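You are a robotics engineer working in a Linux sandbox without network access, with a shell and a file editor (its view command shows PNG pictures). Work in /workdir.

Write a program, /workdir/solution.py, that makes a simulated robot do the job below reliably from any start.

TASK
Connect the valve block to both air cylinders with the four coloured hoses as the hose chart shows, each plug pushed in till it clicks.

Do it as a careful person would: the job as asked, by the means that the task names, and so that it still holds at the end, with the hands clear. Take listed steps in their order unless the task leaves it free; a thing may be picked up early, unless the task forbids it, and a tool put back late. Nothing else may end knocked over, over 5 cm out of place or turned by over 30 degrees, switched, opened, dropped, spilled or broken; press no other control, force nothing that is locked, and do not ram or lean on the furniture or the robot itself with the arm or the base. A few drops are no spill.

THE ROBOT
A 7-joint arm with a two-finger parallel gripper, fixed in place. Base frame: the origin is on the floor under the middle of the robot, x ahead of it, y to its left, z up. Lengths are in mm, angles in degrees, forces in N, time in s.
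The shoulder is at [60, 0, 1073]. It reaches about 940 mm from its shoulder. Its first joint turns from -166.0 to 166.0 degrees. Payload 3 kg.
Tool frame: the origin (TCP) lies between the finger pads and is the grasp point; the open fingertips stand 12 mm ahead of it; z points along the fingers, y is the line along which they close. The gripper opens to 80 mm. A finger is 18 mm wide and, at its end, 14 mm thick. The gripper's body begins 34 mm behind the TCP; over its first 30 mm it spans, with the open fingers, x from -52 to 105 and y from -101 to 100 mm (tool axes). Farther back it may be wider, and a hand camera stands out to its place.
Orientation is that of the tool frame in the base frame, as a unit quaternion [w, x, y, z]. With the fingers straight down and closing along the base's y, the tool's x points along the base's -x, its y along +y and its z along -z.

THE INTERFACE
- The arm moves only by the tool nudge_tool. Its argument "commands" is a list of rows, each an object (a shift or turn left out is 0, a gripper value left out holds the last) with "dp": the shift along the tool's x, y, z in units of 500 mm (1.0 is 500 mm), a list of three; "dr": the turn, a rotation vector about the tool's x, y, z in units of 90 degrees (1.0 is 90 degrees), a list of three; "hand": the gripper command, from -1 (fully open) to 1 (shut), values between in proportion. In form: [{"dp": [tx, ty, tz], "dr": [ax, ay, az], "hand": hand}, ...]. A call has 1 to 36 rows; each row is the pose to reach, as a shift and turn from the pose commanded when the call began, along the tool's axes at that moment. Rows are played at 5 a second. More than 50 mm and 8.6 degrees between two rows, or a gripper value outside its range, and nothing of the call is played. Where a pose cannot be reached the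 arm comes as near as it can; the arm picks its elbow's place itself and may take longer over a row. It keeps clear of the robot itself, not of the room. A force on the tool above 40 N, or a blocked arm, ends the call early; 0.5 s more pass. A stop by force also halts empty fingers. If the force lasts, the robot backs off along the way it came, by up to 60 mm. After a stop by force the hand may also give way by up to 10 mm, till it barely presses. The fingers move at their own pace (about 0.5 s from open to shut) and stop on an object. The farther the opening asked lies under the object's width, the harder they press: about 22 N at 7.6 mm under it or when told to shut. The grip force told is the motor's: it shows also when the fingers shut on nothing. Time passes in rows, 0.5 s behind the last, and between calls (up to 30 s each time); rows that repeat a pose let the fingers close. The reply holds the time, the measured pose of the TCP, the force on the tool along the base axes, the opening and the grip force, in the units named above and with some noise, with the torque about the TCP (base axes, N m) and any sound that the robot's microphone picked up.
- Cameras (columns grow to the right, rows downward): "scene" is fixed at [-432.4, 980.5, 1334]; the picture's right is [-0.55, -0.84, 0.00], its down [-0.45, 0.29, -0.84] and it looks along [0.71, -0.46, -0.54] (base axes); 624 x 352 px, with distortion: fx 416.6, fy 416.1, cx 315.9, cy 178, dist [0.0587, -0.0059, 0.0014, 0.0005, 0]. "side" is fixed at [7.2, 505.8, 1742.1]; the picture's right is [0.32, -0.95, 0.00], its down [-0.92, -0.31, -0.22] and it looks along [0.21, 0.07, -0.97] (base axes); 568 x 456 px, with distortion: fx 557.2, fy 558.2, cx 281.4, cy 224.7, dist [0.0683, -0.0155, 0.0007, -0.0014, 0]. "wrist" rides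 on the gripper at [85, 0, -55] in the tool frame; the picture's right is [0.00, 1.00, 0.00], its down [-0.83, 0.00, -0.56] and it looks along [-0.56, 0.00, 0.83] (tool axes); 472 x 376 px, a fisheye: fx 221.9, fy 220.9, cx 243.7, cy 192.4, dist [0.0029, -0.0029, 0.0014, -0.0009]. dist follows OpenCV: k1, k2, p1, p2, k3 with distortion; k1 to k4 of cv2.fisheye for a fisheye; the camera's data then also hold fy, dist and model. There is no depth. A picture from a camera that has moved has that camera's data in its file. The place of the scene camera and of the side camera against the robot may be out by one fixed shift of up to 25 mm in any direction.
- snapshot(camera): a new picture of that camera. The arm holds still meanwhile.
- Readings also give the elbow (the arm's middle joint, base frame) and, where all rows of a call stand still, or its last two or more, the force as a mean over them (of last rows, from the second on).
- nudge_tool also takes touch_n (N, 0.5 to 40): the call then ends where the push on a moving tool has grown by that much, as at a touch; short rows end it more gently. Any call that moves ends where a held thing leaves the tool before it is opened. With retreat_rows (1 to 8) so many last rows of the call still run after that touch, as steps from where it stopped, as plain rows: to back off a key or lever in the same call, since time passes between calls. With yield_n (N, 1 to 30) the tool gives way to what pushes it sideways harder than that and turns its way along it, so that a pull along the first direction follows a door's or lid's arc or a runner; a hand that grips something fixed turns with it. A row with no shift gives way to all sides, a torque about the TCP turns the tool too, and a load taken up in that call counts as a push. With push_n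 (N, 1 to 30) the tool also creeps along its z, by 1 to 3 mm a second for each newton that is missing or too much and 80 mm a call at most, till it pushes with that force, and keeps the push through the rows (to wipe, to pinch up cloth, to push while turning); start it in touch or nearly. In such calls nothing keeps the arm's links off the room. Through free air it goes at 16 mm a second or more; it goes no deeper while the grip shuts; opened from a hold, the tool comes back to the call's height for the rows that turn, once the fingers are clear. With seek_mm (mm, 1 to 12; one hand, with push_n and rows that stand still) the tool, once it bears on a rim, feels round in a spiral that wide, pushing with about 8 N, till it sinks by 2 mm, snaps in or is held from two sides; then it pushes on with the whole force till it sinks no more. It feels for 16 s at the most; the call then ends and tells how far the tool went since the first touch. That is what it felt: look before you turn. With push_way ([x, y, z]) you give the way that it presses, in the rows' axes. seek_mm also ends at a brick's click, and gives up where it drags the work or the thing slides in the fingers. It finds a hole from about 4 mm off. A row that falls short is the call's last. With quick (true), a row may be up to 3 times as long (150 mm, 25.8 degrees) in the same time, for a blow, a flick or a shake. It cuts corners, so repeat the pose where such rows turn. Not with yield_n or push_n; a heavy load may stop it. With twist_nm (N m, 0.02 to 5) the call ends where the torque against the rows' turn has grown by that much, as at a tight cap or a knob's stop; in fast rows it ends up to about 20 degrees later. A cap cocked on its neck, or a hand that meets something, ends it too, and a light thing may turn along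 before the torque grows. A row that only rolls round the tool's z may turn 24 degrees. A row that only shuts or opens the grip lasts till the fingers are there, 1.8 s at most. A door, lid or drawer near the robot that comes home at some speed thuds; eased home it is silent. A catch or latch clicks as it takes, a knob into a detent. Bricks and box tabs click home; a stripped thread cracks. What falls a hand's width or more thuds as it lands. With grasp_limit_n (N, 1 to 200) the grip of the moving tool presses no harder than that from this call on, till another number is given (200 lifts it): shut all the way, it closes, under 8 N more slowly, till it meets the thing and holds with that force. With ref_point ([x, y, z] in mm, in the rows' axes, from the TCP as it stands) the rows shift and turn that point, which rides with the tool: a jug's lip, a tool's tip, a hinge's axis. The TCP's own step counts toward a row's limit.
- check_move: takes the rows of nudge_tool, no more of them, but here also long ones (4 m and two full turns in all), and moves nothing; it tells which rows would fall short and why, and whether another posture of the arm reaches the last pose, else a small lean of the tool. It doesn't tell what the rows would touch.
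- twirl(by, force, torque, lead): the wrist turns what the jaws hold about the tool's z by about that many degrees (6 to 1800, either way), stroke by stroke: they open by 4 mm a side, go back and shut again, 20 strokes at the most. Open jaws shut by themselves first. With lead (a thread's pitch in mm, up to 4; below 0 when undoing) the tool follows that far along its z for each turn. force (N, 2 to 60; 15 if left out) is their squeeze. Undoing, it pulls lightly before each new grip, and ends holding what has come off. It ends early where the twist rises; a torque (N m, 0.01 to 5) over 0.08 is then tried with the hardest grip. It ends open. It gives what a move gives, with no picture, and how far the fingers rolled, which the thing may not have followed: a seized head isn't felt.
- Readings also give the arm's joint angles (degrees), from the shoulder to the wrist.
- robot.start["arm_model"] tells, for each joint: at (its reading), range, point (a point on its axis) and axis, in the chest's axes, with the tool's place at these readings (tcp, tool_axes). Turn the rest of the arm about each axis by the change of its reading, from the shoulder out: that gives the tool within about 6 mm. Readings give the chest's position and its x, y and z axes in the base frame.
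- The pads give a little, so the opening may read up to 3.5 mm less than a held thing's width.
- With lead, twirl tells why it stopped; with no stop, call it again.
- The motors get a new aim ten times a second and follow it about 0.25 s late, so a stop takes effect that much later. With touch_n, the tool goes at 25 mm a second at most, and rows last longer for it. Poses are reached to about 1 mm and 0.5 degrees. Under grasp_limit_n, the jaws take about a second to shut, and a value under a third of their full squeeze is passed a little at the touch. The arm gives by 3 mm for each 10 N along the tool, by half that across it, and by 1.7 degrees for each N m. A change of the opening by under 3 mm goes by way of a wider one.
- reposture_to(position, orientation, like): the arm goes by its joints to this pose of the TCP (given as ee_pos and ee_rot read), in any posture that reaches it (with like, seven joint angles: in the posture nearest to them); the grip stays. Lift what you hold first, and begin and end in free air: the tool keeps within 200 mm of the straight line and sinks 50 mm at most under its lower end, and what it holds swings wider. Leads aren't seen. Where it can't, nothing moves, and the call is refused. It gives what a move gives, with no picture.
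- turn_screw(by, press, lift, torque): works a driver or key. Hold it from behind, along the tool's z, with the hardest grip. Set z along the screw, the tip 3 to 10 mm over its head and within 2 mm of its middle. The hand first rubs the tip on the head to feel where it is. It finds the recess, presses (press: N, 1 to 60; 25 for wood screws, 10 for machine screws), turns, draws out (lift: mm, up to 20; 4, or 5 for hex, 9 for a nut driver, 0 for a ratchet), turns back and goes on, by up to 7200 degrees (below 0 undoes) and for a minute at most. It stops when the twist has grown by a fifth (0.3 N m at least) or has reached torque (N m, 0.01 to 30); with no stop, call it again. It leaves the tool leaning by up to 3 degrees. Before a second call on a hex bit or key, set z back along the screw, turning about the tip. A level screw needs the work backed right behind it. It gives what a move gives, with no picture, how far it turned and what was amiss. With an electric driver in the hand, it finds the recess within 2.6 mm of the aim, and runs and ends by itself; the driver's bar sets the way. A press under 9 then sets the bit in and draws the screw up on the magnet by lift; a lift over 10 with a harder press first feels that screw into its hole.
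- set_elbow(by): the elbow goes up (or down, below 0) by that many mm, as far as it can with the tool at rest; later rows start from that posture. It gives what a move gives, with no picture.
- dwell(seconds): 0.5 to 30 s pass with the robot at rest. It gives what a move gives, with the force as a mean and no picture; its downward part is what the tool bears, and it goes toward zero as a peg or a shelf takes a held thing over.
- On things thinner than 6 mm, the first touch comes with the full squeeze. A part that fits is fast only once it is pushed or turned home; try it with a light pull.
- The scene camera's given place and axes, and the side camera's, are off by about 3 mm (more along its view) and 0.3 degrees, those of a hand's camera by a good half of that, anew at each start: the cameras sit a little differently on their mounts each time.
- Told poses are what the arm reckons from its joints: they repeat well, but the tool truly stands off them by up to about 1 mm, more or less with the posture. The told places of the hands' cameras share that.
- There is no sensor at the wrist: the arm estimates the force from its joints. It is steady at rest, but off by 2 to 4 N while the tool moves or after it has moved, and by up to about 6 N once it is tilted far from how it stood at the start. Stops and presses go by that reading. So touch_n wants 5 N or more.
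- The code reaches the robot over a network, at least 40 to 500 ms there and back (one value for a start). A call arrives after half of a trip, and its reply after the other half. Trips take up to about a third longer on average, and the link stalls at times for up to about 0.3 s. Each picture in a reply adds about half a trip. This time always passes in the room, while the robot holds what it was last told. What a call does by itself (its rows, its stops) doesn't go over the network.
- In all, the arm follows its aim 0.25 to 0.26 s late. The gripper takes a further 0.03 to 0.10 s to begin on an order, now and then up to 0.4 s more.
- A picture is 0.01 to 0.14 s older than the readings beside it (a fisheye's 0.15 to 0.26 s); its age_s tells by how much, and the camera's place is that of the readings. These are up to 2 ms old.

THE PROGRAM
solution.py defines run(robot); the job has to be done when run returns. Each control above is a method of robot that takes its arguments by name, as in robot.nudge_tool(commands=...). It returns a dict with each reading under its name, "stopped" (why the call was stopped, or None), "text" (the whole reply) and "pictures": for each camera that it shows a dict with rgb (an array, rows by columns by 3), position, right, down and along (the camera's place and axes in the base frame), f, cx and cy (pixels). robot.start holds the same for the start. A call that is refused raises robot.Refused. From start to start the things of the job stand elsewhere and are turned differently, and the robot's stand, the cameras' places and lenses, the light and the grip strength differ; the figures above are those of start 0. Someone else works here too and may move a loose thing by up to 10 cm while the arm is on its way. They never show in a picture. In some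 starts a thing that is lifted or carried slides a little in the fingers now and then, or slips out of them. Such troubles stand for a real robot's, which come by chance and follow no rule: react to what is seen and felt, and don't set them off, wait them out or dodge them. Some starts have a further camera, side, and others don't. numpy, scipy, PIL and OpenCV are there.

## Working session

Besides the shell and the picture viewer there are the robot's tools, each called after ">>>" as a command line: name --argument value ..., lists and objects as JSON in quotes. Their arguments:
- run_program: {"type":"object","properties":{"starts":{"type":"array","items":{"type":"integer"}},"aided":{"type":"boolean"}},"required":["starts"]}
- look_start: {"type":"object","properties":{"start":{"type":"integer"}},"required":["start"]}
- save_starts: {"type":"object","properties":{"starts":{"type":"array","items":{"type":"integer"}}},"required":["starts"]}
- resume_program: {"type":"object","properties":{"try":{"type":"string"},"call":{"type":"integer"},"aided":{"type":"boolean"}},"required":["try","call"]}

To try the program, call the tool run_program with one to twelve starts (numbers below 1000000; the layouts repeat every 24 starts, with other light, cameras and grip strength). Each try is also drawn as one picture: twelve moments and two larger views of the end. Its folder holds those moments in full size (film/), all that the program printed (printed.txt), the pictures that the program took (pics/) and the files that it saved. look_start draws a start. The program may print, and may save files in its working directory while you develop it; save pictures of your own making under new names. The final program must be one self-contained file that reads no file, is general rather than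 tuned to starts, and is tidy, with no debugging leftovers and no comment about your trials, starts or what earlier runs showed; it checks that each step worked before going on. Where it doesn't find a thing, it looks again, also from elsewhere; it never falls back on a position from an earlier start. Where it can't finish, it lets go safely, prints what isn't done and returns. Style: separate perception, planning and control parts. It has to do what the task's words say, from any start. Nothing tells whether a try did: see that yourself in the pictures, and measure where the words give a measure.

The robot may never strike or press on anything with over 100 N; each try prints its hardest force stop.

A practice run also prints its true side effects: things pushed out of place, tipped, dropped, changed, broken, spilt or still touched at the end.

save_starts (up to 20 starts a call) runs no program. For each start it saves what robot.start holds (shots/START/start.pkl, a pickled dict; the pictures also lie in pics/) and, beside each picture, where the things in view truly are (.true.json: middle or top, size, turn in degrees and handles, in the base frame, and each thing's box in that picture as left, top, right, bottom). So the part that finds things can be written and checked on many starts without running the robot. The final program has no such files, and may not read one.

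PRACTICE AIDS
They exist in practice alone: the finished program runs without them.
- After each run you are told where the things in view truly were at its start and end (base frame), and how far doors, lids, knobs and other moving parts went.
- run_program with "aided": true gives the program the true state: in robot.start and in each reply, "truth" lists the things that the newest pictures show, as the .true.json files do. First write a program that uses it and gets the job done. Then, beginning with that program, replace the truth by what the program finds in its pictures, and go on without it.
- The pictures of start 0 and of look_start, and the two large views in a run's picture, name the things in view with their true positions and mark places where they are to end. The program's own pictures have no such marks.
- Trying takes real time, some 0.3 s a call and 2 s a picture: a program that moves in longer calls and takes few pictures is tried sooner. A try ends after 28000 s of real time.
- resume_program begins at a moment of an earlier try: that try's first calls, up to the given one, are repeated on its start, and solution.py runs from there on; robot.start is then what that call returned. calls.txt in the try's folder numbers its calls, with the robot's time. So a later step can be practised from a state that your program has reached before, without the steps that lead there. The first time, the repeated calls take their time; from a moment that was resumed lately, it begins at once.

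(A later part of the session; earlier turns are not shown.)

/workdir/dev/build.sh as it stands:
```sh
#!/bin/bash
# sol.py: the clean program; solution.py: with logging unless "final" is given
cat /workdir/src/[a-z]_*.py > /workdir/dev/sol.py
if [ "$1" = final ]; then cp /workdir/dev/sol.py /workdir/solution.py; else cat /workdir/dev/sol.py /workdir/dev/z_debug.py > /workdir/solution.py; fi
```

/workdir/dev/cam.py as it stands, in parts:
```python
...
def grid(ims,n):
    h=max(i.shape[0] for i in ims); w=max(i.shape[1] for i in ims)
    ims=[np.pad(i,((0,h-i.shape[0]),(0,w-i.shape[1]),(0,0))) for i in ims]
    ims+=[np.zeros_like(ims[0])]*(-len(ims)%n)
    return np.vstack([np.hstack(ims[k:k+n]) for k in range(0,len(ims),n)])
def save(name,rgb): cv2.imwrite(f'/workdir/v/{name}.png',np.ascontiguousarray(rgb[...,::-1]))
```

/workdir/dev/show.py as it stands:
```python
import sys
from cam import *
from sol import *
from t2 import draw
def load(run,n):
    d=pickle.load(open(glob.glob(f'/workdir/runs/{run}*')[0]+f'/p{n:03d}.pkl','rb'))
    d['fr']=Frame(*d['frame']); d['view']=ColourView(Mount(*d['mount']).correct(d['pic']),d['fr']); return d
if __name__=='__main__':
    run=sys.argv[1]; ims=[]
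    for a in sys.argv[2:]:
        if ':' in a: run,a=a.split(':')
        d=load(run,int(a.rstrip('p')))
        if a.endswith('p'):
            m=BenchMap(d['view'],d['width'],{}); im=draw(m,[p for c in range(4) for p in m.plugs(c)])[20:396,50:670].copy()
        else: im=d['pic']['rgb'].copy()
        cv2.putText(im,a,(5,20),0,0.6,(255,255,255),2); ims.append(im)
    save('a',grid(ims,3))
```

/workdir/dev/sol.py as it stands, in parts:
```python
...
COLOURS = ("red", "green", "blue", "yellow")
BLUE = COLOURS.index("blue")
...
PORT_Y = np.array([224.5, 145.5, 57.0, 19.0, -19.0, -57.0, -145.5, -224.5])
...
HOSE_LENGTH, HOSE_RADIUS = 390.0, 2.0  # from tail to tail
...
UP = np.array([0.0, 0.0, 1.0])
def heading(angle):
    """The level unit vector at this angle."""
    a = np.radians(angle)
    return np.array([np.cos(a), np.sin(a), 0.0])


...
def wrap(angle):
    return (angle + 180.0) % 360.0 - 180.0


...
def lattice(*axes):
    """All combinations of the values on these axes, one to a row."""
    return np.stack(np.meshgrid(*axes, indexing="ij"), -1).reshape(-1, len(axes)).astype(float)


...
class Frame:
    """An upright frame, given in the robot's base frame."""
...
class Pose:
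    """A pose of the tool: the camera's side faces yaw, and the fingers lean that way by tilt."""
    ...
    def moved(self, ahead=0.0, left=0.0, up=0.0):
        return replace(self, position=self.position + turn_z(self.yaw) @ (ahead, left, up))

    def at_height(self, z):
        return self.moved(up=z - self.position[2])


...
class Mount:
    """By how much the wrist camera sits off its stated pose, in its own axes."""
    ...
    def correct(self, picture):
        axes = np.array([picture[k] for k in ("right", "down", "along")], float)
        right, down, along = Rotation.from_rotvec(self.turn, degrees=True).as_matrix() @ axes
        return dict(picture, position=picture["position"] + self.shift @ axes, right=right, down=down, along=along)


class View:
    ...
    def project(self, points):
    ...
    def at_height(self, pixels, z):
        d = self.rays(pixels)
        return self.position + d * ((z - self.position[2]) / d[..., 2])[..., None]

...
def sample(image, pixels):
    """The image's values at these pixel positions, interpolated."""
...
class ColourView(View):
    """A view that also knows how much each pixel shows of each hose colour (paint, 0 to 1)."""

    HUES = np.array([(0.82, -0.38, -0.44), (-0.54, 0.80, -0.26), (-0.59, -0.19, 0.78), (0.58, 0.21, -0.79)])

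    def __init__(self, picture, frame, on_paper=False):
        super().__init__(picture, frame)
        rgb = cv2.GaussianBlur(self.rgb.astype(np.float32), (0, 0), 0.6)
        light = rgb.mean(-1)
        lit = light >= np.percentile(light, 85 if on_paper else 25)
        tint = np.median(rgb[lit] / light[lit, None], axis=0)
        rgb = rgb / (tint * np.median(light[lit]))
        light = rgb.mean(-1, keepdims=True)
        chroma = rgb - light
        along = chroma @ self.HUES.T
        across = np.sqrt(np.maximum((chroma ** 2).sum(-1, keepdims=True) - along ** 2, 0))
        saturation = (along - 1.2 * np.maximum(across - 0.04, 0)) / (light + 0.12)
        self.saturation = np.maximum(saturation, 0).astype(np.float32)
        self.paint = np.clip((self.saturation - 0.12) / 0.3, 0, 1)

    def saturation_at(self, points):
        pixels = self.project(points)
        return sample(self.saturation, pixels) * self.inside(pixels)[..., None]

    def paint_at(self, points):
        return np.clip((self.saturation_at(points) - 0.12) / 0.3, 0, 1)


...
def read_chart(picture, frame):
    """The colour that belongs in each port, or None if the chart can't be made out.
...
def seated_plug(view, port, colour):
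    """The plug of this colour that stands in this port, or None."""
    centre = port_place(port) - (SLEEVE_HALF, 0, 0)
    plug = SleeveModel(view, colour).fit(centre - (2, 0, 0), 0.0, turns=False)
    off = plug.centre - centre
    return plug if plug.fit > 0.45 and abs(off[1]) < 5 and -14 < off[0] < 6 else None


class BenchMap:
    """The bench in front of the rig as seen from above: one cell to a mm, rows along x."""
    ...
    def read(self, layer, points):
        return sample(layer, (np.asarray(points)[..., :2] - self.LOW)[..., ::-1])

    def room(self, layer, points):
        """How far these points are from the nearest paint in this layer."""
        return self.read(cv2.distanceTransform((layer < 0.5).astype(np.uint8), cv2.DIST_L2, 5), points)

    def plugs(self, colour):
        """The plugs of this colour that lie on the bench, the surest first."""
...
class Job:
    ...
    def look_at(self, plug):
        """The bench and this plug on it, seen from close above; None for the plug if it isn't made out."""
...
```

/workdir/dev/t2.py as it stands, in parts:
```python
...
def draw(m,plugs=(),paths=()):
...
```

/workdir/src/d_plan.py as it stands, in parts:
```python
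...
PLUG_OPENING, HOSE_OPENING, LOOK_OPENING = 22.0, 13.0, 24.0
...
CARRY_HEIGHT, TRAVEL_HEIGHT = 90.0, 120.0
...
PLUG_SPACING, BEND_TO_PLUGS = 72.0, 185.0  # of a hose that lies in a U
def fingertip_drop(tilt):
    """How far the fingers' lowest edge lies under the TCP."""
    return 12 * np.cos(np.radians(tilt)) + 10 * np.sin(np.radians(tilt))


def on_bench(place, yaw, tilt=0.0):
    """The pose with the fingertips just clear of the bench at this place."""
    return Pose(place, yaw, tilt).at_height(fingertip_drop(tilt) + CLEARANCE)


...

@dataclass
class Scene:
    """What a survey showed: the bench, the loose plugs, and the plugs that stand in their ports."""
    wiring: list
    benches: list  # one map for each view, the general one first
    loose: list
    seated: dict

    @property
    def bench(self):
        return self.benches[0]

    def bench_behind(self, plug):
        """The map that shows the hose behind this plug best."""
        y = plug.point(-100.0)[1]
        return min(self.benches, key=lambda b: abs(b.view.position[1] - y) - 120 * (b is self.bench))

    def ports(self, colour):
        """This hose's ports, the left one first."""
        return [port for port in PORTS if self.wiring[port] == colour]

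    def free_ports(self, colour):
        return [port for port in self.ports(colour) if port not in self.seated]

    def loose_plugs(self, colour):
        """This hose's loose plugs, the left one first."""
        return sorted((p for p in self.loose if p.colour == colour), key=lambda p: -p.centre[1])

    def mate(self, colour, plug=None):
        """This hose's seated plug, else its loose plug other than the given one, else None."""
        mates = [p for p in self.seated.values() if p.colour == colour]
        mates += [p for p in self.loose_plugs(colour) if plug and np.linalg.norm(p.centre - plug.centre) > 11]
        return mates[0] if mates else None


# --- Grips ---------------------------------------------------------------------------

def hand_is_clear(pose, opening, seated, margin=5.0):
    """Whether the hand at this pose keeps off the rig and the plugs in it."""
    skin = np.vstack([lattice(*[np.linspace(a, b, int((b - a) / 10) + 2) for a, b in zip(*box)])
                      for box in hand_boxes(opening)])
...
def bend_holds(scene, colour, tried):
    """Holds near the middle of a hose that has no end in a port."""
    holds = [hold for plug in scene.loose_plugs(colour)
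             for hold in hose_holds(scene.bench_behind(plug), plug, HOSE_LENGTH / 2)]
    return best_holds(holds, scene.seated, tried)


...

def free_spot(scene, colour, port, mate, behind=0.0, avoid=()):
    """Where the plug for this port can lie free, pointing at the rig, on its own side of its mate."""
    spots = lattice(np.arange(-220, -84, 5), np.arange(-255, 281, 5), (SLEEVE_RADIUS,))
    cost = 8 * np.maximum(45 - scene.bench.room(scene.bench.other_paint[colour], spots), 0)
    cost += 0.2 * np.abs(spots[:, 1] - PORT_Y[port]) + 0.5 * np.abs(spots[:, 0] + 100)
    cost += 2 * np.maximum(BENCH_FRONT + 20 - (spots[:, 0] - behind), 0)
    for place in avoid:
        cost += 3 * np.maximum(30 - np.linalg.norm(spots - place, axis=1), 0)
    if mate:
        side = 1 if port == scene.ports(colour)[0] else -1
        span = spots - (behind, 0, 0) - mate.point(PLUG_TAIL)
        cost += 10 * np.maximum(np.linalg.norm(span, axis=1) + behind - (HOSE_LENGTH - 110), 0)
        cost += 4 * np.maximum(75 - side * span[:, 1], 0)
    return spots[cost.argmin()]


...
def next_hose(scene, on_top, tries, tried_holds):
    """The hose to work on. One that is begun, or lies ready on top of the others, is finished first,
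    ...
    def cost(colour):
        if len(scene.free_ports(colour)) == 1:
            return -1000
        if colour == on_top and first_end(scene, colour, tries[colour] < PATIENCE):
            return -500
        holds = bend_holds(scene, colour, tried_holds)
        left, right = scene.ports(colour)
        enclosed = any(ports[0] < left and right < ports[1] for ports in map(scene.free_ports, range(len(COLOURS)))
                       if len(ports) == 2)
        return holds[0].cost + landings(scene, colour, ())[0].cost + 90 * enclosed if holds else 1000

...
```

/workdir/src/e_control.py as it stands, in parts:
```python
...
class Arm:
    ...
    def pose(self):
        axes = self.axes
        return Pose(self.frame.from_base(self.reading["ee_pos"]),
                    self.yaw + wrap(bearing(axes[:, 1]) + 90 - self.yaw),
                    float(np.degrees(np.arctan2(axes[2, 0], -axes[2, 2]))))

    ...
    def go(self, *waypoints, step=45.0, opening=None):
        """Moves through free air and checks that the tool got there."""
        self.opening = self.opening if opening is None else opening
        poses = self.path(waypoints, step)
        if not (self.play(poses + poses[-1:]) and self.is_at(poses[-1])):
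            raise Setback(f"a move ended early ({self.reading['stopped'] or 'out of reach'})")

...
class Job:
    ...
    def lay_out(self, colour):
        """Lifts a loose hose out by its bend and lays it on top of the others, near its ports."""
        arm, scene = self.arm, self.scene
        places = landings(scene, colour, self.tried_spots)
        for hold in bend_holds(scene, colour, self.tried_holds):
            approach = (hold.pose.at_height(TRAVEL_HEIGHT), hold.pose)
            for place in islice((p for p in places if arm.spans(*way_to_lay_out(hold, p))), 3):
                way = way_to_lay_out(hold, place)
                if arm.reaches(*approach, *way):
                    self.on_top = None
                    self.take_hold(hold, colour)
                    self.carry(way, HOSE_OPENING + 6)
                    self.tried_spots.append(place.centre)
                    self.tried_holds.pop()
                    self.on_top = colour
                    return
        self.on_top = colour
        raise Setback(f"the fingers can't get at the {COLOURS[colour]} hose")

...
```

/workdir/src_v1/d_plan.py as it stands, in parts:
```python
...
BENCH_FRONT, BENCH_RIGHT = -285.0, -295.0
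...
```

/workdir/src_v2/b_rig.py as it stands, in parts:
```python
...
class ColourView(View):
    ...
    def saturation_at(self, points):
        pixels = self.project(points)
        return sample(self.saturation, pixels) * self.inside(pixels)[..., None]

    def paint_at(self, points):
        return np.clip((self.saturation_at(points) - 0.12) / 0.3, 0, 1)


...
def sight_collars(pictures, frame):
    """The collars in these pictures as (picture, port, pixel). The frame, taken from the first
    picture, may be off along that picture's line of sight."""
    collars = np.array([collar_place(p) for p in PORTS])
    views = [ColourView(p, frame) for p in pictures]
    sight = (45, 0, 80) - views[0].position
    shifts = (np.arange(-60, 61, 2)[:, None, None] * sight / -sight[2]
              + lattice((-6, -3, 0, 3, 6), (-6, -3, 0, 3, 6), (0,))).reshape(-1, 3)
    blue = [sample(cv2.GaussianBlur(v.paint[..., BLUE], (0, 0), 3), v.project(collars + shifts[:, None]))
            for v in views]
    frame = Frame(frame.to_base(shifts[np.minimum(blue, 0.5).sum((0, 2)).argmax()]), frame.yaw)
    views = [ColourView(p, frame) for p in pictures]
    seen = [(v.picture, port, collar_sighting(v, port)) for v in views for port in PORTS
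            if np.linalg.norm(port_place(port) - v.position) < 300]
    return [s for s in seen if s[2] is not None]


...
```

View /workdir/v/a.png

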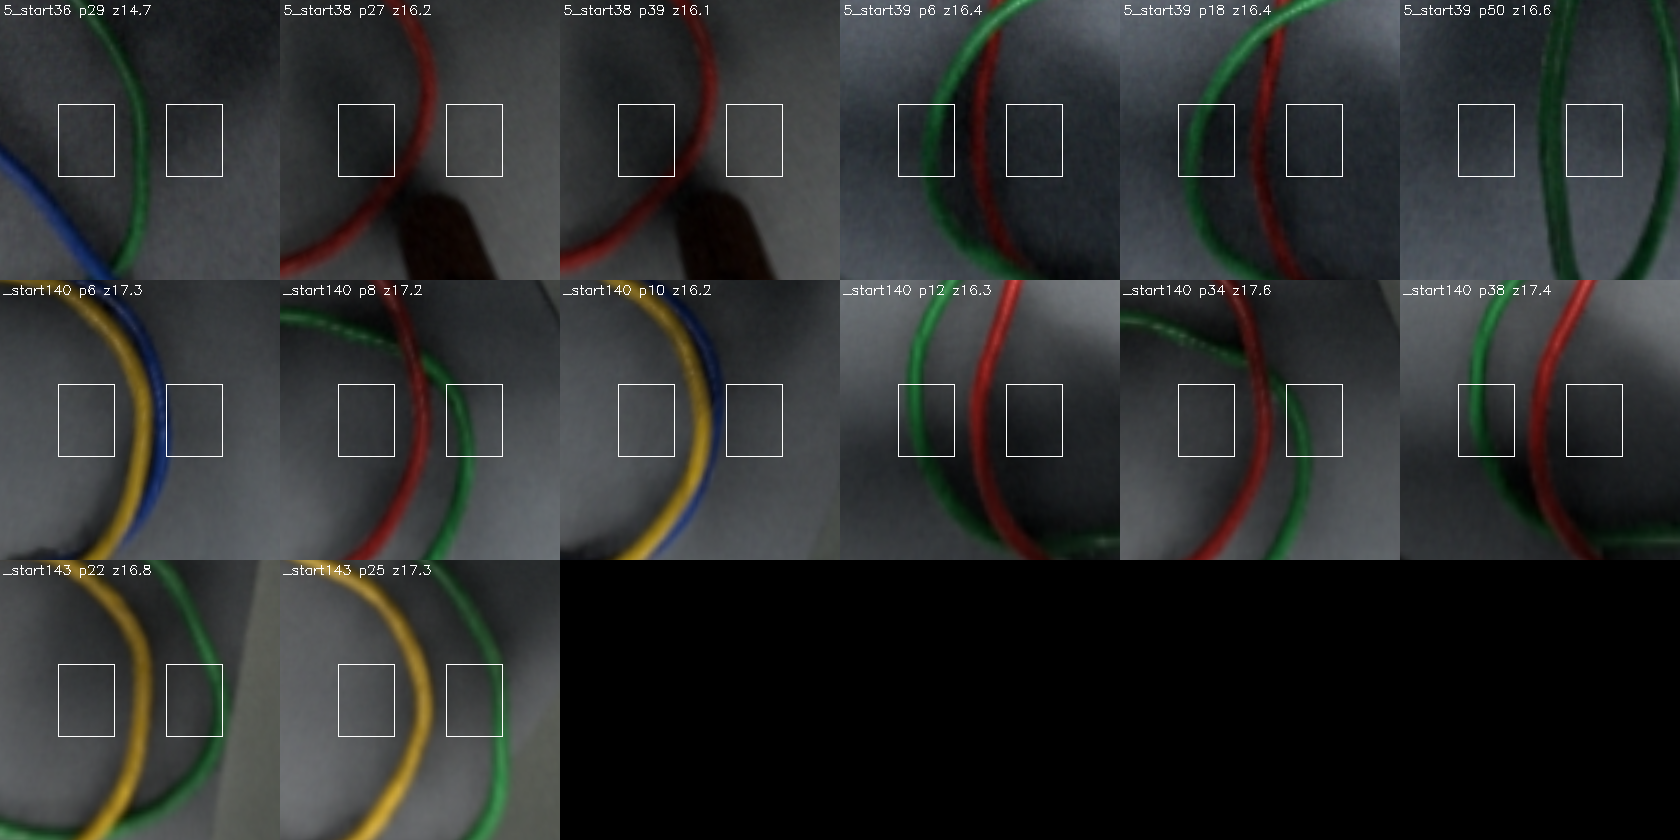

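```bash
cd /workdir; rm -rf src_v3; cp -r src src_v3; cp dev/sol.py dev/sol_old.py
python3 - <<'P'
import re
p='/workdir/src/b_rig.py'; s=open(p).read()
s=s.replace('''    HUES = np.array([(0.82, -0.38, -0.44), (-0.54, 0.80, -0.26), (-0.59, -0.19, 0.78), (0.58, 0.21, -0.79)])
''','''    HUES = np.array([(0.82, -0.38, -0.44), (-0.54, 0.80, -0.26), (-0.59, -0.19, 0.78), (0.58, 0.21, -0.79)])
    GAINS = np.array([1.0, 1.45, 1.0, 1.0])  # the green is the dullest
''')
s=s.replace("self.saturation = np.maximum(saturation, 0).astype(np.float32)","self.saturation = np.maximum(self.GAINS * saturation, 0).astype(np.float32)")
open(p,'w').write(s)
P
dev/build.sh; nproc
cat > dev/t19.py <<'P'
import sol_old as O, sol as N
import pickle,glob,re,numpy as np,sys
from multiprocessing import Pool
def get(M,d):
    v=M.ColourView(M.Mount(*d['mount']).correct(d['pic']),M.Frame(*d['frame'])); return v
def one(a):
    run,n,wiring=a
    d=pickle.load(open(f'{run}/p{n:03d}.pkl','rb')); out=[]
    for M in (O,N):
        v=get(M,d)
        seated={p:q for p in range(8) if (q:=M.seated_plug(v,p,wiring[p]))}
        b=M.BenchMap(v,d['width'],seated)
        want=2-sum(q.colour==1 for q in seated.values())
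        out.append((sorted(seated),b.plugs(1)[:want]))
    (s0,p0),(s1,p1)=out
    msg=''
    if s0!=s1: msg+=f' seated {s0} {s1}'
    f=lambda P:' '.join(f'{p.centre[0]:.0f},{p.centre[1]:.0f}/{p.yaw:.0f}/{p.fit:.2f}' for p in P)
    e=[min((np.linalg.norm(p.centre-q.centre)+abs(N.wrap(p.yaw-q.yaw))/5 for q in p1),default=99) for p in p0]
    if len(p0)!=len(p1) or max(e,default=0)>3: msg+=f' old {f(p0)} new {f(p1)}'
    return (f'{run[-12:]} p{n}{msg}' if msg else ''),e
def chart(a):
    run,wiring=a; out=[]
    for n in (0,):
        d=pickle.load(open(f'{run}/p{n:03d}.pkl','rb')); d1=pickle.load(open(f'{run}/p001.pkl','rb'))
        out.append(N.read_chart(d['pic'],N.Frame(*d1['frame']))==wiring)
    return out
jobs=[];ch=[]
for run in sorted(glob.glob('/workdir/runs/02[57]_*')):
    L=open(run+'/log.txt').read().split('\n'); pics=[]
    for l in L:
        if l.startswith('rig'): wiring=eval(l[l.rindex('['):]); pics=[]; ch.append((run,wiring))
        if m:=re.match(r'\s+#\d+ pic (\d+)',l): pics.append(int(m[1]))
        if l.startswith('survey'): jobs+=[(run,n,wiring) for n in pics if n<62]
        if l.startswith('look_at([green'): jobs+=[(run,pics[-1],wiring)]
        if not l.startswith(' '): pics=[]
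with Pool() as P:
    print(P.map(chart,ch))
    R=P.map(one,jobs)
print(len(jobs),np.percentile([x for _,e in R for x in e],[50,90,97]))
print('\n'.join(r for r,_ in R if r))
P
cd dev; time OMP_NUM_THREADS=1 python3 t19.py
```

```text
2
[[True], [True], [True], [True], [True], [True], [True], [True], [True], [True], [True], [True], [True], [True], [True], [True], [True], [True], [True], [True]]
420 [0.         0.20417643 0.98085346]
/025_start37 p15 old -94,64/1/0.93 new -94,64/1/0.93 -94,146/1/0.68
/025_start37 p21 old -92,64/1/0.95 -93,149/-180/0.73 new -92,64/1/0.95 -129,62/-177/0.61
/025_start37 p24 old -92,65/1/0.95 -93,149/-179/0.73 new -92,65/1/0.95 -129,62/-177/0.61
/025_start37 p29 old -93,65/1/0.95 -94,149/0/0.73 new -93,65/1/0.95 -130,62/-176/0.60
/025_start37 p34 old -92,64/1/0.95 -93,149/0/0.72 new -92,64/1/0.95 -129,62/-176/0.61
/025_start37 p37 old -92,64/1/0.95 -93,149/1/0.72 new -92,64/1/0.95 -129,62/-178/0.60
/025_start37 p42 old -93,64/1/0.95 -93,149/0/0.72 new -93,64/1/0.95 -129,62/-179/0.60
/025_start37 p46 old -94,147/3/0.70 new -94,147/3/0.69 -94,65/3/0.69
/025_start37 p47 old -92,64/1/0.95 -93,149/2/0.74 new -92,64/1/0.95 -129,61/179/0.69
/025_start39 p25 old -87,135/-33/0.92 -155,57/129/0.89 new -87,135/-33/0.92 -155,57/-51/0.89
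/025_start39 p32 old -85,135/-30/0.79 -153,63/16/0.61 new -85,134/-30/0.77 -155,62/21/0.62
/025_start39 p49 old -151,67/-83/0.76 -78,147/-23/0.86 new -151,67/-83/0.74 -191,279/126/0.59
027_start140 p17 old -73,17/-13/0.94 new -73,17/-13/0.94 -147,111/159/0.56
027_start140 p33 old -73,17/-13/0.93 new -73,17/-13/0.93 -147,112/168/0.56
027_start140 p37 old -74,17/-13/0.94 new -74,17/-13/0.94 -244,46/139/0.62
027_start140 p41 old -74,16/-12/0.94 new -74,16/-12/0.94 -148,111/169/0.55
027_start143 p30 old -66,-99/-19/0.83 -238,-194/-59/0.76 new -66,-99/-21/0.83 -300,-99/-87/0.66
real	4m14.749s
user	8m6.160s
sys	0m16.067s
```

```bash
cd /workdir; python3 - <<'P'
p='/workdir/src/b_rig.py'; s=open(p).read()
s=s.replace("self.saturation = np.maximum(self.GAINS * saturation, 0).astype(np.float32)\n        self.paint = np.clip((self.saturation - 0.12) / 0.3, 0, 1)\n","self.saturation = np.maximum(saturation, 0).astype(np.float32)\n\n    @classmethod\n    def paint(cls, saturation):\n        return np.clip((cls.GAINS * saturation - 0.12) / 0.3, 0, 1)\n")
s=s.replace("GAINS = np.array([1.0, 1.45, 1.0, 1.0])  # the green is the dullest","GAINS = np.array([1.0, 1.45, 1.0, 1.0], np.float32)  # the green hose is the dullest")
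s=s.replace("return np.clip((self.saturation_at(points) - 0.12) / 0.3, 0, 1)","return self.paint(self.saturation_at(points))")
s=s.replace("""    blue = [sample(cv2.GaussianBlur(v.paint[..., BLUE], (0, 0), 3), v.project(collars + shifts[:, None]))
            for v in views]""","""    blue = [sample(cv2.GaussianBlur(v.paint(v.saturation)[..., BLUE], (0, 0), 3), v.project(collars + shifts[:, None]))
            for v in views]""")
open(p,'w').write(s)
P
grep -n "\.paint\b" src/*.py | grep -v "bench.paint\|self.paint"; dev/build.sh; cd dev; time OMP_NUM_THREADS=1 python3 t19.py
```

```text
src/b_rig.py:143:    blue = [sample(cv2.GaussianBlur(v.paint(v.saturation)[..., BLUE], (0, 0), 3), v.project(collars + shifts[:, None]))
[[True], [True], [True], [True], [True], [True], [True], [True], [True], [True], [True], [True], [True], [True], [True], [True], [True], [True], [True], [True]]
420 [0.         0.10900795 0.24575273]
/025_start37 p15 old -94,64/1/0.93 new -94,64/1/0.93 -94,145/2/0.65
/025_start37 p42 old -93,64/1/0.95 -93,149/0/0.72 new -93,64/1/0.95 -130,62/-178/0.55
/025_start37 p46 old -94,147/3/0.70 new -94,147/3/0.70 -93,66/-0/0.64
/025_start37 p47 old -92,64/1/0.95 -93,149/2/0.74 new -92,64/1/0.95 -130,61/179/0.63
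/025_start39 p25 old -87,135/-33/0.92 -155,57/129/0.89 new -87,135/-33/0.92 -155,57/-51/0.89
027_start141 p40 old -101,132/16/0.93 -83,52/172/0.61 new -101,132/16/0.93 -81,55/16/0.70
real	4m6.047s
user	7m49.878s
sys	0m15.670s
```

```bash
cd /workdir; python3 - <<'P'
p='/workdir/src/d_plan.py'; s=open(p).read()
a=s.index("@dataclass\nclass Landing:"); b=s.index("def free_spot(")
s=s[:a]+'''@dataclass
class Landing:
    """Where a hose is laid out: the point between its plugs, the way they point, and where it is let go."""
    centre: np.ndarray
    yaw: float
    release: np.ndarray
    cost: float


def landings(scene, colour, avoid=(), off_middle=0.0):
    """Places near its ports where this hose can lie with both plugs free, the best first.
    A hose held far off its middle needs a longer run, so it is laid aslant to stay on the bench."""
    aslant = off_middle > 45
    x, y, yaw = lattice((-85, -100, -115), np.arange(-255, 261, 5),
                        np.arange(-80, 81, 10) if aslant else (-20, 0, 20)).T
    centres = np.column_stack([x, y, np.zeros_like(x)])
    ahead, left = (np.array([heading(angle + turn) for angle in yaw]) for turn in (0, 90))
    sleeves = np.array([[centres + side * PLUG_SPACING / 2 * left + along * ahead for along in (-12, 12)]
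                        for side in (-1, 1)])
    bends, others = centres - BEND_TO_PLUGS * ahead, scene.bench.other_paint[colour]
    releases = bends - max(off_middle / 2, off_middle - 25) * ahead
    off = np.abs(y - PORT_Y[scene.ports(colour)].mean())
    cost = (5 * np.maximum(45 - scene.bench.room(others, sleeves).min(1), 0).sum(0)
            + (10 if aslant else 1) * np.maximum(30 - scene.bench.room(others, bends), 0)
            + 0.3 * off + 3 * np.maximum(off - 125, 0) + 0.5 * (x.max() - x) + 0.8 * np.abs(yaw)
            + 5 * np.maximum(np.abs(bends[:, 1]) - 265, 0))
    for place in avoid:
        cost += 2 * np.maximum(15 - np.linalg.norm(centres - place, axis=1), 0)
    safe = (releases[:, 0] > BENCH_FRONT + 45) & (np.abs(releases[:, 1]) < 245) | (not aslant)
    return [Landing(centres[k], yaw[k], releases[k], cost[k]) for k in np.argsort(cost) if safe[k]]


def way_to_lay_out(hold, landing):
    """Up till the hose hangs free, over to the landing, and down backward so that it falls into a U."""
    hang = HOSE_LENGTH / 2 + hold.off_middle + 20 + fingertip_drop(0)
    ahead, yaw = heading(landing.yaw), landing.yaw - 90
    touch = Pose(landing.centre + 32 * ahead, yaw).at_height(hang + 10)
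    down = on_bench(landing.release, yaw)
    lifted = replace(hold.pose, position=np.array([-190.0, hold.pose.position[1], hang + 55]))
    across = Pose(np.array([-170.0, landing.centre[1], hang + 55]), yaw)
    return [hold.pose.moved(up=25), lifted, across, touch.moved(up=25), touch,
            replace(down, position=down.position + 12 * ahead + 28 * UP), down]


'''+s[b:]
s=s.replace('''    @property
    def opening(self):
        return PLUG_OPENING if self.on_sleeve else HOSE_OPENING
''','''    @property
    def off_middle(self):
        return abs(self.behind - HOSE_LENGTH / 2)

    @property
    def opening(self):
        return PLUG_OPENING if self.on_sleeve else HOSE_OPENING
''')
s=s.replace("landings(scene, colour, ())[0]","landings(scene, colour)[0]")
open(p,'w').write(s)
p='/workdir/src/e_control.py'; s=open(p).read()
s=s.replace('''        places = landings(scene, colour, self.tried_spots)
        for hold in bend_holds(scene, colour, self.tried_holds):
            approach = (hold.pose.at_height(TRAVEL_HEIGHT), hold.pose)
''','''        for hold in bend_holds(scene, colour, self.tried_holds):
            approach = (hold.pose.at_height(TRAVEL_HEIGHT), hold.pose)
            places = landings(scene, colour, self.tried_spots, hold.off_middle)
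''')
open(p,'w').write(s)
P
dev/build.sh
cat > dev/t20.py <<'P'
from show import *
import re
ims=[]
for run,n in [('027_start140',5),('025_start39',5),('027_start143',5),('027_start143',21),('025_start38',5),('027_start132',5)]:
    d=load(run,n); v=d['view']
    wiring=[3,2,2,3,0,1,1,0]
    seated={p:q for p in range(8) if (q:=seated_plug(v,p,wiring[p]))}
    b=BenchMap(v,d['width'],seated)
    loose=[p for c in range(4) for p in b.plugs(c)[:2-sum(q.colour==c for q in seated.values())]]
    sc=Scene(wiring,[b],loose,seated)
    im=draw(b,loose)[::-1,::-1].copy(); px=lambda p: tuple(int(round(v)) for v in (p[:2]-b.LOW)[::-1])
    print(run,n,'next',next_hose(sc,None,[0]*4,[]))
    for c in range(4):
        H=bend_holds(sc,c,[])
        if not H: continue
        print('  ',COLOURS[c],[f'{h.behind:.0f}c{h.cost:.0f}' for h in H[:5]])
        h=H[0]; L=landings(sc,c,(),h.off_middle)[0]; col=[(255,0,0),(0,255,0),(0,0,255),(255,255,0)][c]
        cv2.circle(im,px(h.pose.position),7,col,1); cv2.line(im,px(L.centre),px(L.release),col,1)
    ims.append(im[::-1,::-1][20:396,50:750])
save('a',grid(ims,2))
P
cd dev; python3 t20.py
```

```text
027_start140 5 next 3
   red ['44c74', '44c76', '28c80', '28c83', '332c88']
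   green ['356c76', '368c81', '356c82', '372c83', '368c86']
   blue ['336c69', '336c73', '352c75', '352c80', '368c81']
   yellow ['196c13', '180c18', '184c18', '180c21', '164c23']
025_start39 5 next 0
   red ['116c45', '116c47', '100c52', '100c53', '84c58']
   green ['276c43', '292c49', '308c56', '100c56', '328c63']
   blue ['208c18', '224c26', '224c27', '240c32', '240c33']
   yellow ['196c17', '196c19', '180c22', '180c22', '180c23']
027_start143 5 next 0
   red ['196c14', '196c15', '204c19', '212c19', '212c20']
   green ['196c13', '204c17', '212c18', '204c19', '228c24']
   blue ['196c14', '200c17', '212c19', '180c20', '216c23']
   yellow ['196c15', '208c19', '212c22', '224c23', '216c25']
027_start143 21 next 0
   red ['188c19', '172c25', '156c29', '156c32', '84c58']
   green ['296c52', '296c58', '312c58', '312c64', '328c65']
   blue ['196c14', '192c16', '180c18', '180c21', '176c22']
   yellow ['188c37', '292c51', '292c55', '308c58', '308c58']
025_start38 5 next 3
   red ['196c14', '196c16', '212c19', '228c24', '236c28']
   green ['196c11', '212c18', '208c18', '184c23', '224c26']
   blue ['196c13', '180c17', '104c49', '104c49', '104c53']
   yellow ['196c11', '204c15', '212c18', '220c23', '212c25']
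027_start132 5 next 3
   red ['196c18', '196c19', '212c23', '204c23', '212c25']
   green ['196c12', '212c17', '208c19', '212c22', '228c23']
   blue ['196c13', '212c18', '208c19', '212c22', '228c23']
   yellow ['196c12', '200c14', '212c17', '216c21', '228c25']
```

View /workdir/v/a.png

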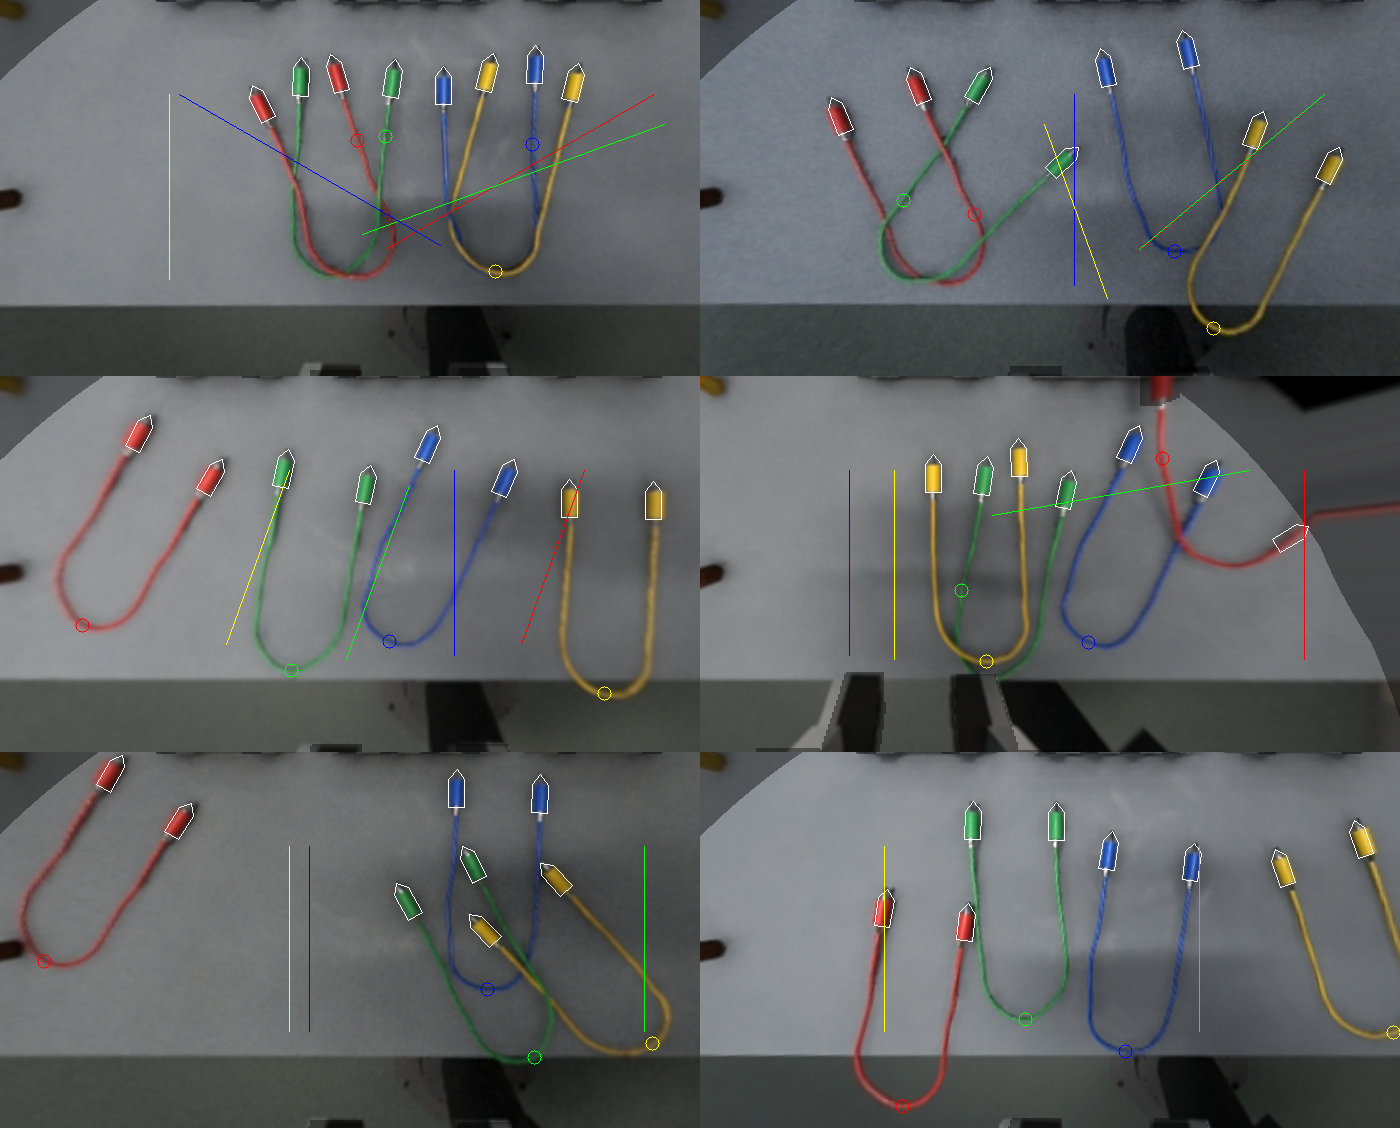

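```bash
cd /workdir; dev/brief.sh 027_start138; dev/brief.sh 027_start139; grep -n -B7 -A8 "blocked" runs/027_start138/log.txt | cut -c1-190 | head -40; grep -n -B22 "didn't go into" runs/027_start139/log.txt | cut -c1-170 | head -40
```

```text
== 027_start138
rig [308.4, 565.3, 740.0] 45.43 mount [-1.9, 0.8, -1.1] [ 0.17
 [repos] [unreach] [repos] | p5 0in STOP:he arm was blocked (arm near the robot's !! a move ended early (stopped in row 1: the arm was blocked (a Yhold196@-267,-183/-102c13 | p7 0in Yhold212@-266,-198/-76c18 to-68,250/-90 | p10 0in yellow[-129,256]/40/f0.82 [unreach] [repos] h50.5 h50.1 IN [repos] | p14 1in yellow[-94,275]/49 h50.2 h50.5 IN | p18 2in Rhold196@-240,122/-95c13 to-53,-205/-90 [repos] | p20 2in red[-85,-172]/-8 h50.3 h49.3 IN | p24 3in red[-83,-247]/-42 h50.4 h48.4 IN | p28 4in Bhold144@-219,36/-20c32 to-53,130/-90 | p30 4in Ghold196@-265,-45/-42c11 to-54,-114/-70 | p32 4in Bhold196@-263,181/34c14 to-54,125/-70 [repos] | p34 4in Ghold196@-260,-187/-63c11 to-53,-110/-90 [repos] | p36 4in green[-78,-90]/-11 h50.7 h50.7 IN | p40 5in green[-87,-140]/16 h49.8 h49.5 IN | p44 6in Bhold196@-261,54/-69c12 to-54,130/-70 | p46 6in Bhold196@-260,56/-66c11 to-54,135/-70 [repos] | p48 6in blue[-66,95]/23 h52.0 h51.0 IN | p52 7in blue[-93,125]/-1 h50.0 h49.0 IN | p56 8in [repos] inspect 0.8/0.93 2.5/0.98 2.5/0.98 0.8/0.94 -0.8/0.93 0.4/0.93 0.4/0.93 -1.3/0.94
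== 027_start139
rig [309.9, 634.9, 739.8] 44.94 mount [0.2, 1.9, -1.1] [ 0.14 
 [repos] | p6 0in Rhold196@-270,313/-115c14 to-53,-90/-90 [repos] | p8 0in red[-83,-53]/-8 h50.1 h49.1 IN | p12 1in red[-79,-117]/-9 h50.0 h49.1 IN | p16 2in Yhold196@-256,-276/-77c12 to-53,235/-90 [repos] | p18 2in yellow[-81,218]/9 h49.0 h49.6 IN | p22 3in yellow[-85,264]/49 h50.1 h48.9 IN | p26 4in Ghold196@-225,94/-83c12 to-54,-115/-110 | p28 4in green[-66,-73]/-20 h51.6 h51.5 MISS h52.3 MISS h50.9 MISS to-130,95/0 !! the plug didn't go into D | p34 4in green[-97,96]/11 h50.7 h49.9 IN | p38 5in green[-104,-151]/-28 h49.3 h50.2 IN | p42 6in Bhold196@-284,44/-117c14 to-54,125/-70 | p44 6in Bhold196@-261,53/-70c12 to-54,114/-110 | p46 6in blue[-90,92]/-16 h50.6 h49.5 IN | p50 7in blue[-69,145]/-12 h49.8 h49.5 IN | p54 8in [repos] inspect 0.2/0.94 2.0/0.98 1.9/0.98 0.4/0.94 0.9/0.92 1.6/0.92 1.8/0.92 0.5/0.94
21-rig [308.4, 565.3, 740.0] 45.43 mount [-1.9, 0.8, -1.1] [ 0.17 -0.37  0.51] [3, 2, 2, 3, 0, 1, 1, 0]
22-  #24 t40 nudge 7 P[-192.6, 0.4, 243.9]/0/12 F[3, 1, 1] w23.9 q[-39, 33, 114, 148, -52, 48, -111]  
23-  #25 pic 5
24-survey([]) -> seated  loose r-49,81/-1/0.92 r-48,164/-3/0.92 g-84,48/21/0.95 g-129,107/28/0.94 b-130,-116/-26/0.94 b-77,-46/-32/0.94 y-71,-164/-7/0.93 y-82,-247/-7/0.91
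25-  #27 t47 nudge 15 P[-268.6, -183.1, 121.1]/-102/0 F[2, 1, 0] w12.9 q[-73, 24, 111, 169, -50, 31, -38]  
26-  #28 t48 nudge 3 P[-266.7, -183.2, 74.9]/-101/0 F[0, -1, -1] w12.9 q[-36, 8, 77, 169, -37, 12, -46]  
27-  #29 pic 6
28:  #30 t49 nudge 3 P[-266.9, -183.4, 74.9]/-101/0 F[0, -1, -1] w12.9 q[-36, 8, 78, 169, -37, 12, -46]  stopped in row 1: the arm was blocked (arm near the robot's 
29:take([P[-266.8, -183.2, 13.0]/-102/0 13.00 4.00]) !! a move ended early (stopped in row 1: the arm was blocked (arm near the robot's body); the commanded pose is now the measured one)
30:take_hold([H196@P[-267.3, -183.1, 13.0]/-102/0c13 3]) !! a move ended early (stopped in row 1: the arm was blocked (arm near the robot's body); the commanded pose is now the measured one)
31:lay_out([3]) !! a move ended early (stopped in row 1: the arm was blocked (arm near the robot's body); the commanded pose is now the measured one)
32-  #31 t50 nudge 3 P[-266.9, -183.4, 74.9]/-101/0 F[0, 0, 0] w23.9 q[-36, 7, 78, 169, -34, 12, -48]  
33-  #32 t52 nudge 3 P[-267.1, -183.7, 120.2]/-101/0 F[1, 0, -1] w23.9 q[-74, 23, 113, 169, -49, 28, -39]  
34-  #33 t55 nudge 15 P[-191.2, -0.0, 242.9]/-0/12 F[3, 1, 2] w23.9 q[-39, 32, 114, 148, -51, 47, -112]  
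35-  #34 pic 7
36-survey([]) -> seated  loose r-47,165/-2/0.92 r-49,81/-2/0.92 g-129,107/28/0.95 g-83,48/21/0.95 b-77,-46/-32/0.94 b-130,-116/-25/0.93 y-71,-163/-6/0.93 y-82,-246/-6/0.91
37-  #36 t61 nudge 12 P[-266.3, -198.2, 120.2]/-76/0 F[1, 1, 1] w12.9 q[-72, 27, 107, 168, -55, 32, -63]  
38-  #37 t62 nudge 3 P[-265.6, -198.3, 74.8]/-76/-0 F[2, 1, 0] w12.9 q[-40, 8, 79, 169, -36, 12, -75]  
39-  #38 pic 8
198-  #160 pic 32
199-look_in_hand([1 9.79]) -> [_ green[-69.6, -57.9]/-0/f0.92 -52.37]
200-aim([_ green[-69.6, -57.9]/-0/f0.92 5]) -> P[-24.2, -56.9, 45.8]/0/25
201-  #161 t280 nudge 5 P[-31.4, -56.6, 48.7]/-0/25 F[-2, 1, 1] w12.1 q[24, 47, 40, 113, -92, 29, -93]  
202-  #162 t283 nudge 17 P[-21.9, -56.5, 47.2]/-0/25 F[-2, 0, -2] w12.1 q[25, 48, 39, 111, -90, 29, -95]  stopped in row 12: the force on the tool changed by as much 
203-  #163 t286 nudge 17 P[-20.5, -56.5, 46.7]/0/25 F[-3, -1, -4] w12.1 q[25, 48, 39, 111, -90, 29, -95]  stopped in row 12: the force on the tool changed by as much 
204-push_in([P[-24.2, -56.9, 48.3]/0/25]) -> False
205-  #164 t288 nudge 6 P[-68.6, -56.9, 47.8]/0/25 F[0, -1, 1] w12.1 q[24, 43, 39, 119, -97, 27, -85]  
206-  #165 pic 33
207-look_in_hand([1 9.79]) -> [_ green[-68.0, -57.2]/0/f0.93 -50.97]
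208-aim([_ green[-68.0, -57.2]/0/f0.93 5]) -> P[-24.7, -56.6, 45.8]/0/25
209-  #166 t290 nudge 5 P[-32.2, -56.8, 42.5]/0/25 F[-3, -1, 1] w12.1 q[25, 47, 38, 112, -92, 28, -93]  
210-  #167 t292 nudge 18 P[-28.0, -56.4, 42.8]/-0/25 F[-4, -1, 2] w12.1 q[25, 48, 38, 112, -91, 28, -93]  stopped in row 10: the force on the tool changed by as much 
211-push_in([P[-24.7, -56.6, 43.3]/0/25]) -> False
212-  #168 t294 nudge 5 P[-68.1, -58.2, 46.2]/-0/25 F[-2, 1, 1] w12.1 q[24, 43, 38, 119, -95, 27, -86]  
213-spot_for([1 5 green[-66.5, -73.3]/-20/f0.98]) -> [-100.0, 95.0, 6.5]
214-carry to P[-130.0, 95.0, 90.0]/0/25 P[-100.0, 95.0, 16.1]/0/25
215-  #169 t298 nudge 16 P[-101.1, 95.3, 29.6]/0/25 F[-1, -1, 0] w12.1 q[42, 51, 40, 109, -92, 37, -79]  
216-  #170 t299 nudge 5 P[-99.9, 95.3, 17.5]/0/25 F[-2, 2, 1] w12.1 q[43, 52, 39, 108, -92, 38, -79]  
217-  #171 t301 nudge 3 P[-99.8, 95.2, 17.7]/-0/25 F[-1, 0, 0] w22.2 q[43, 52, 39, 108, -93, 37, -78]  
218-  #172 t302 nudge 4 P[-99.1, 94.8, 119.9]/-0/25 F[-2, 1, 0] w22.2 q[36, 41, 48, 114, -80, 40, -88]  
219-put_aside([green[-66.5, -73.3]/-20/f0.98 5]) -> None
220:connect([green[-66.5, -73.3]/-20/f0.98 P[-69.8, -72.2, 16.1]/-20/25 5]) !! the plug didn't go into D
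```

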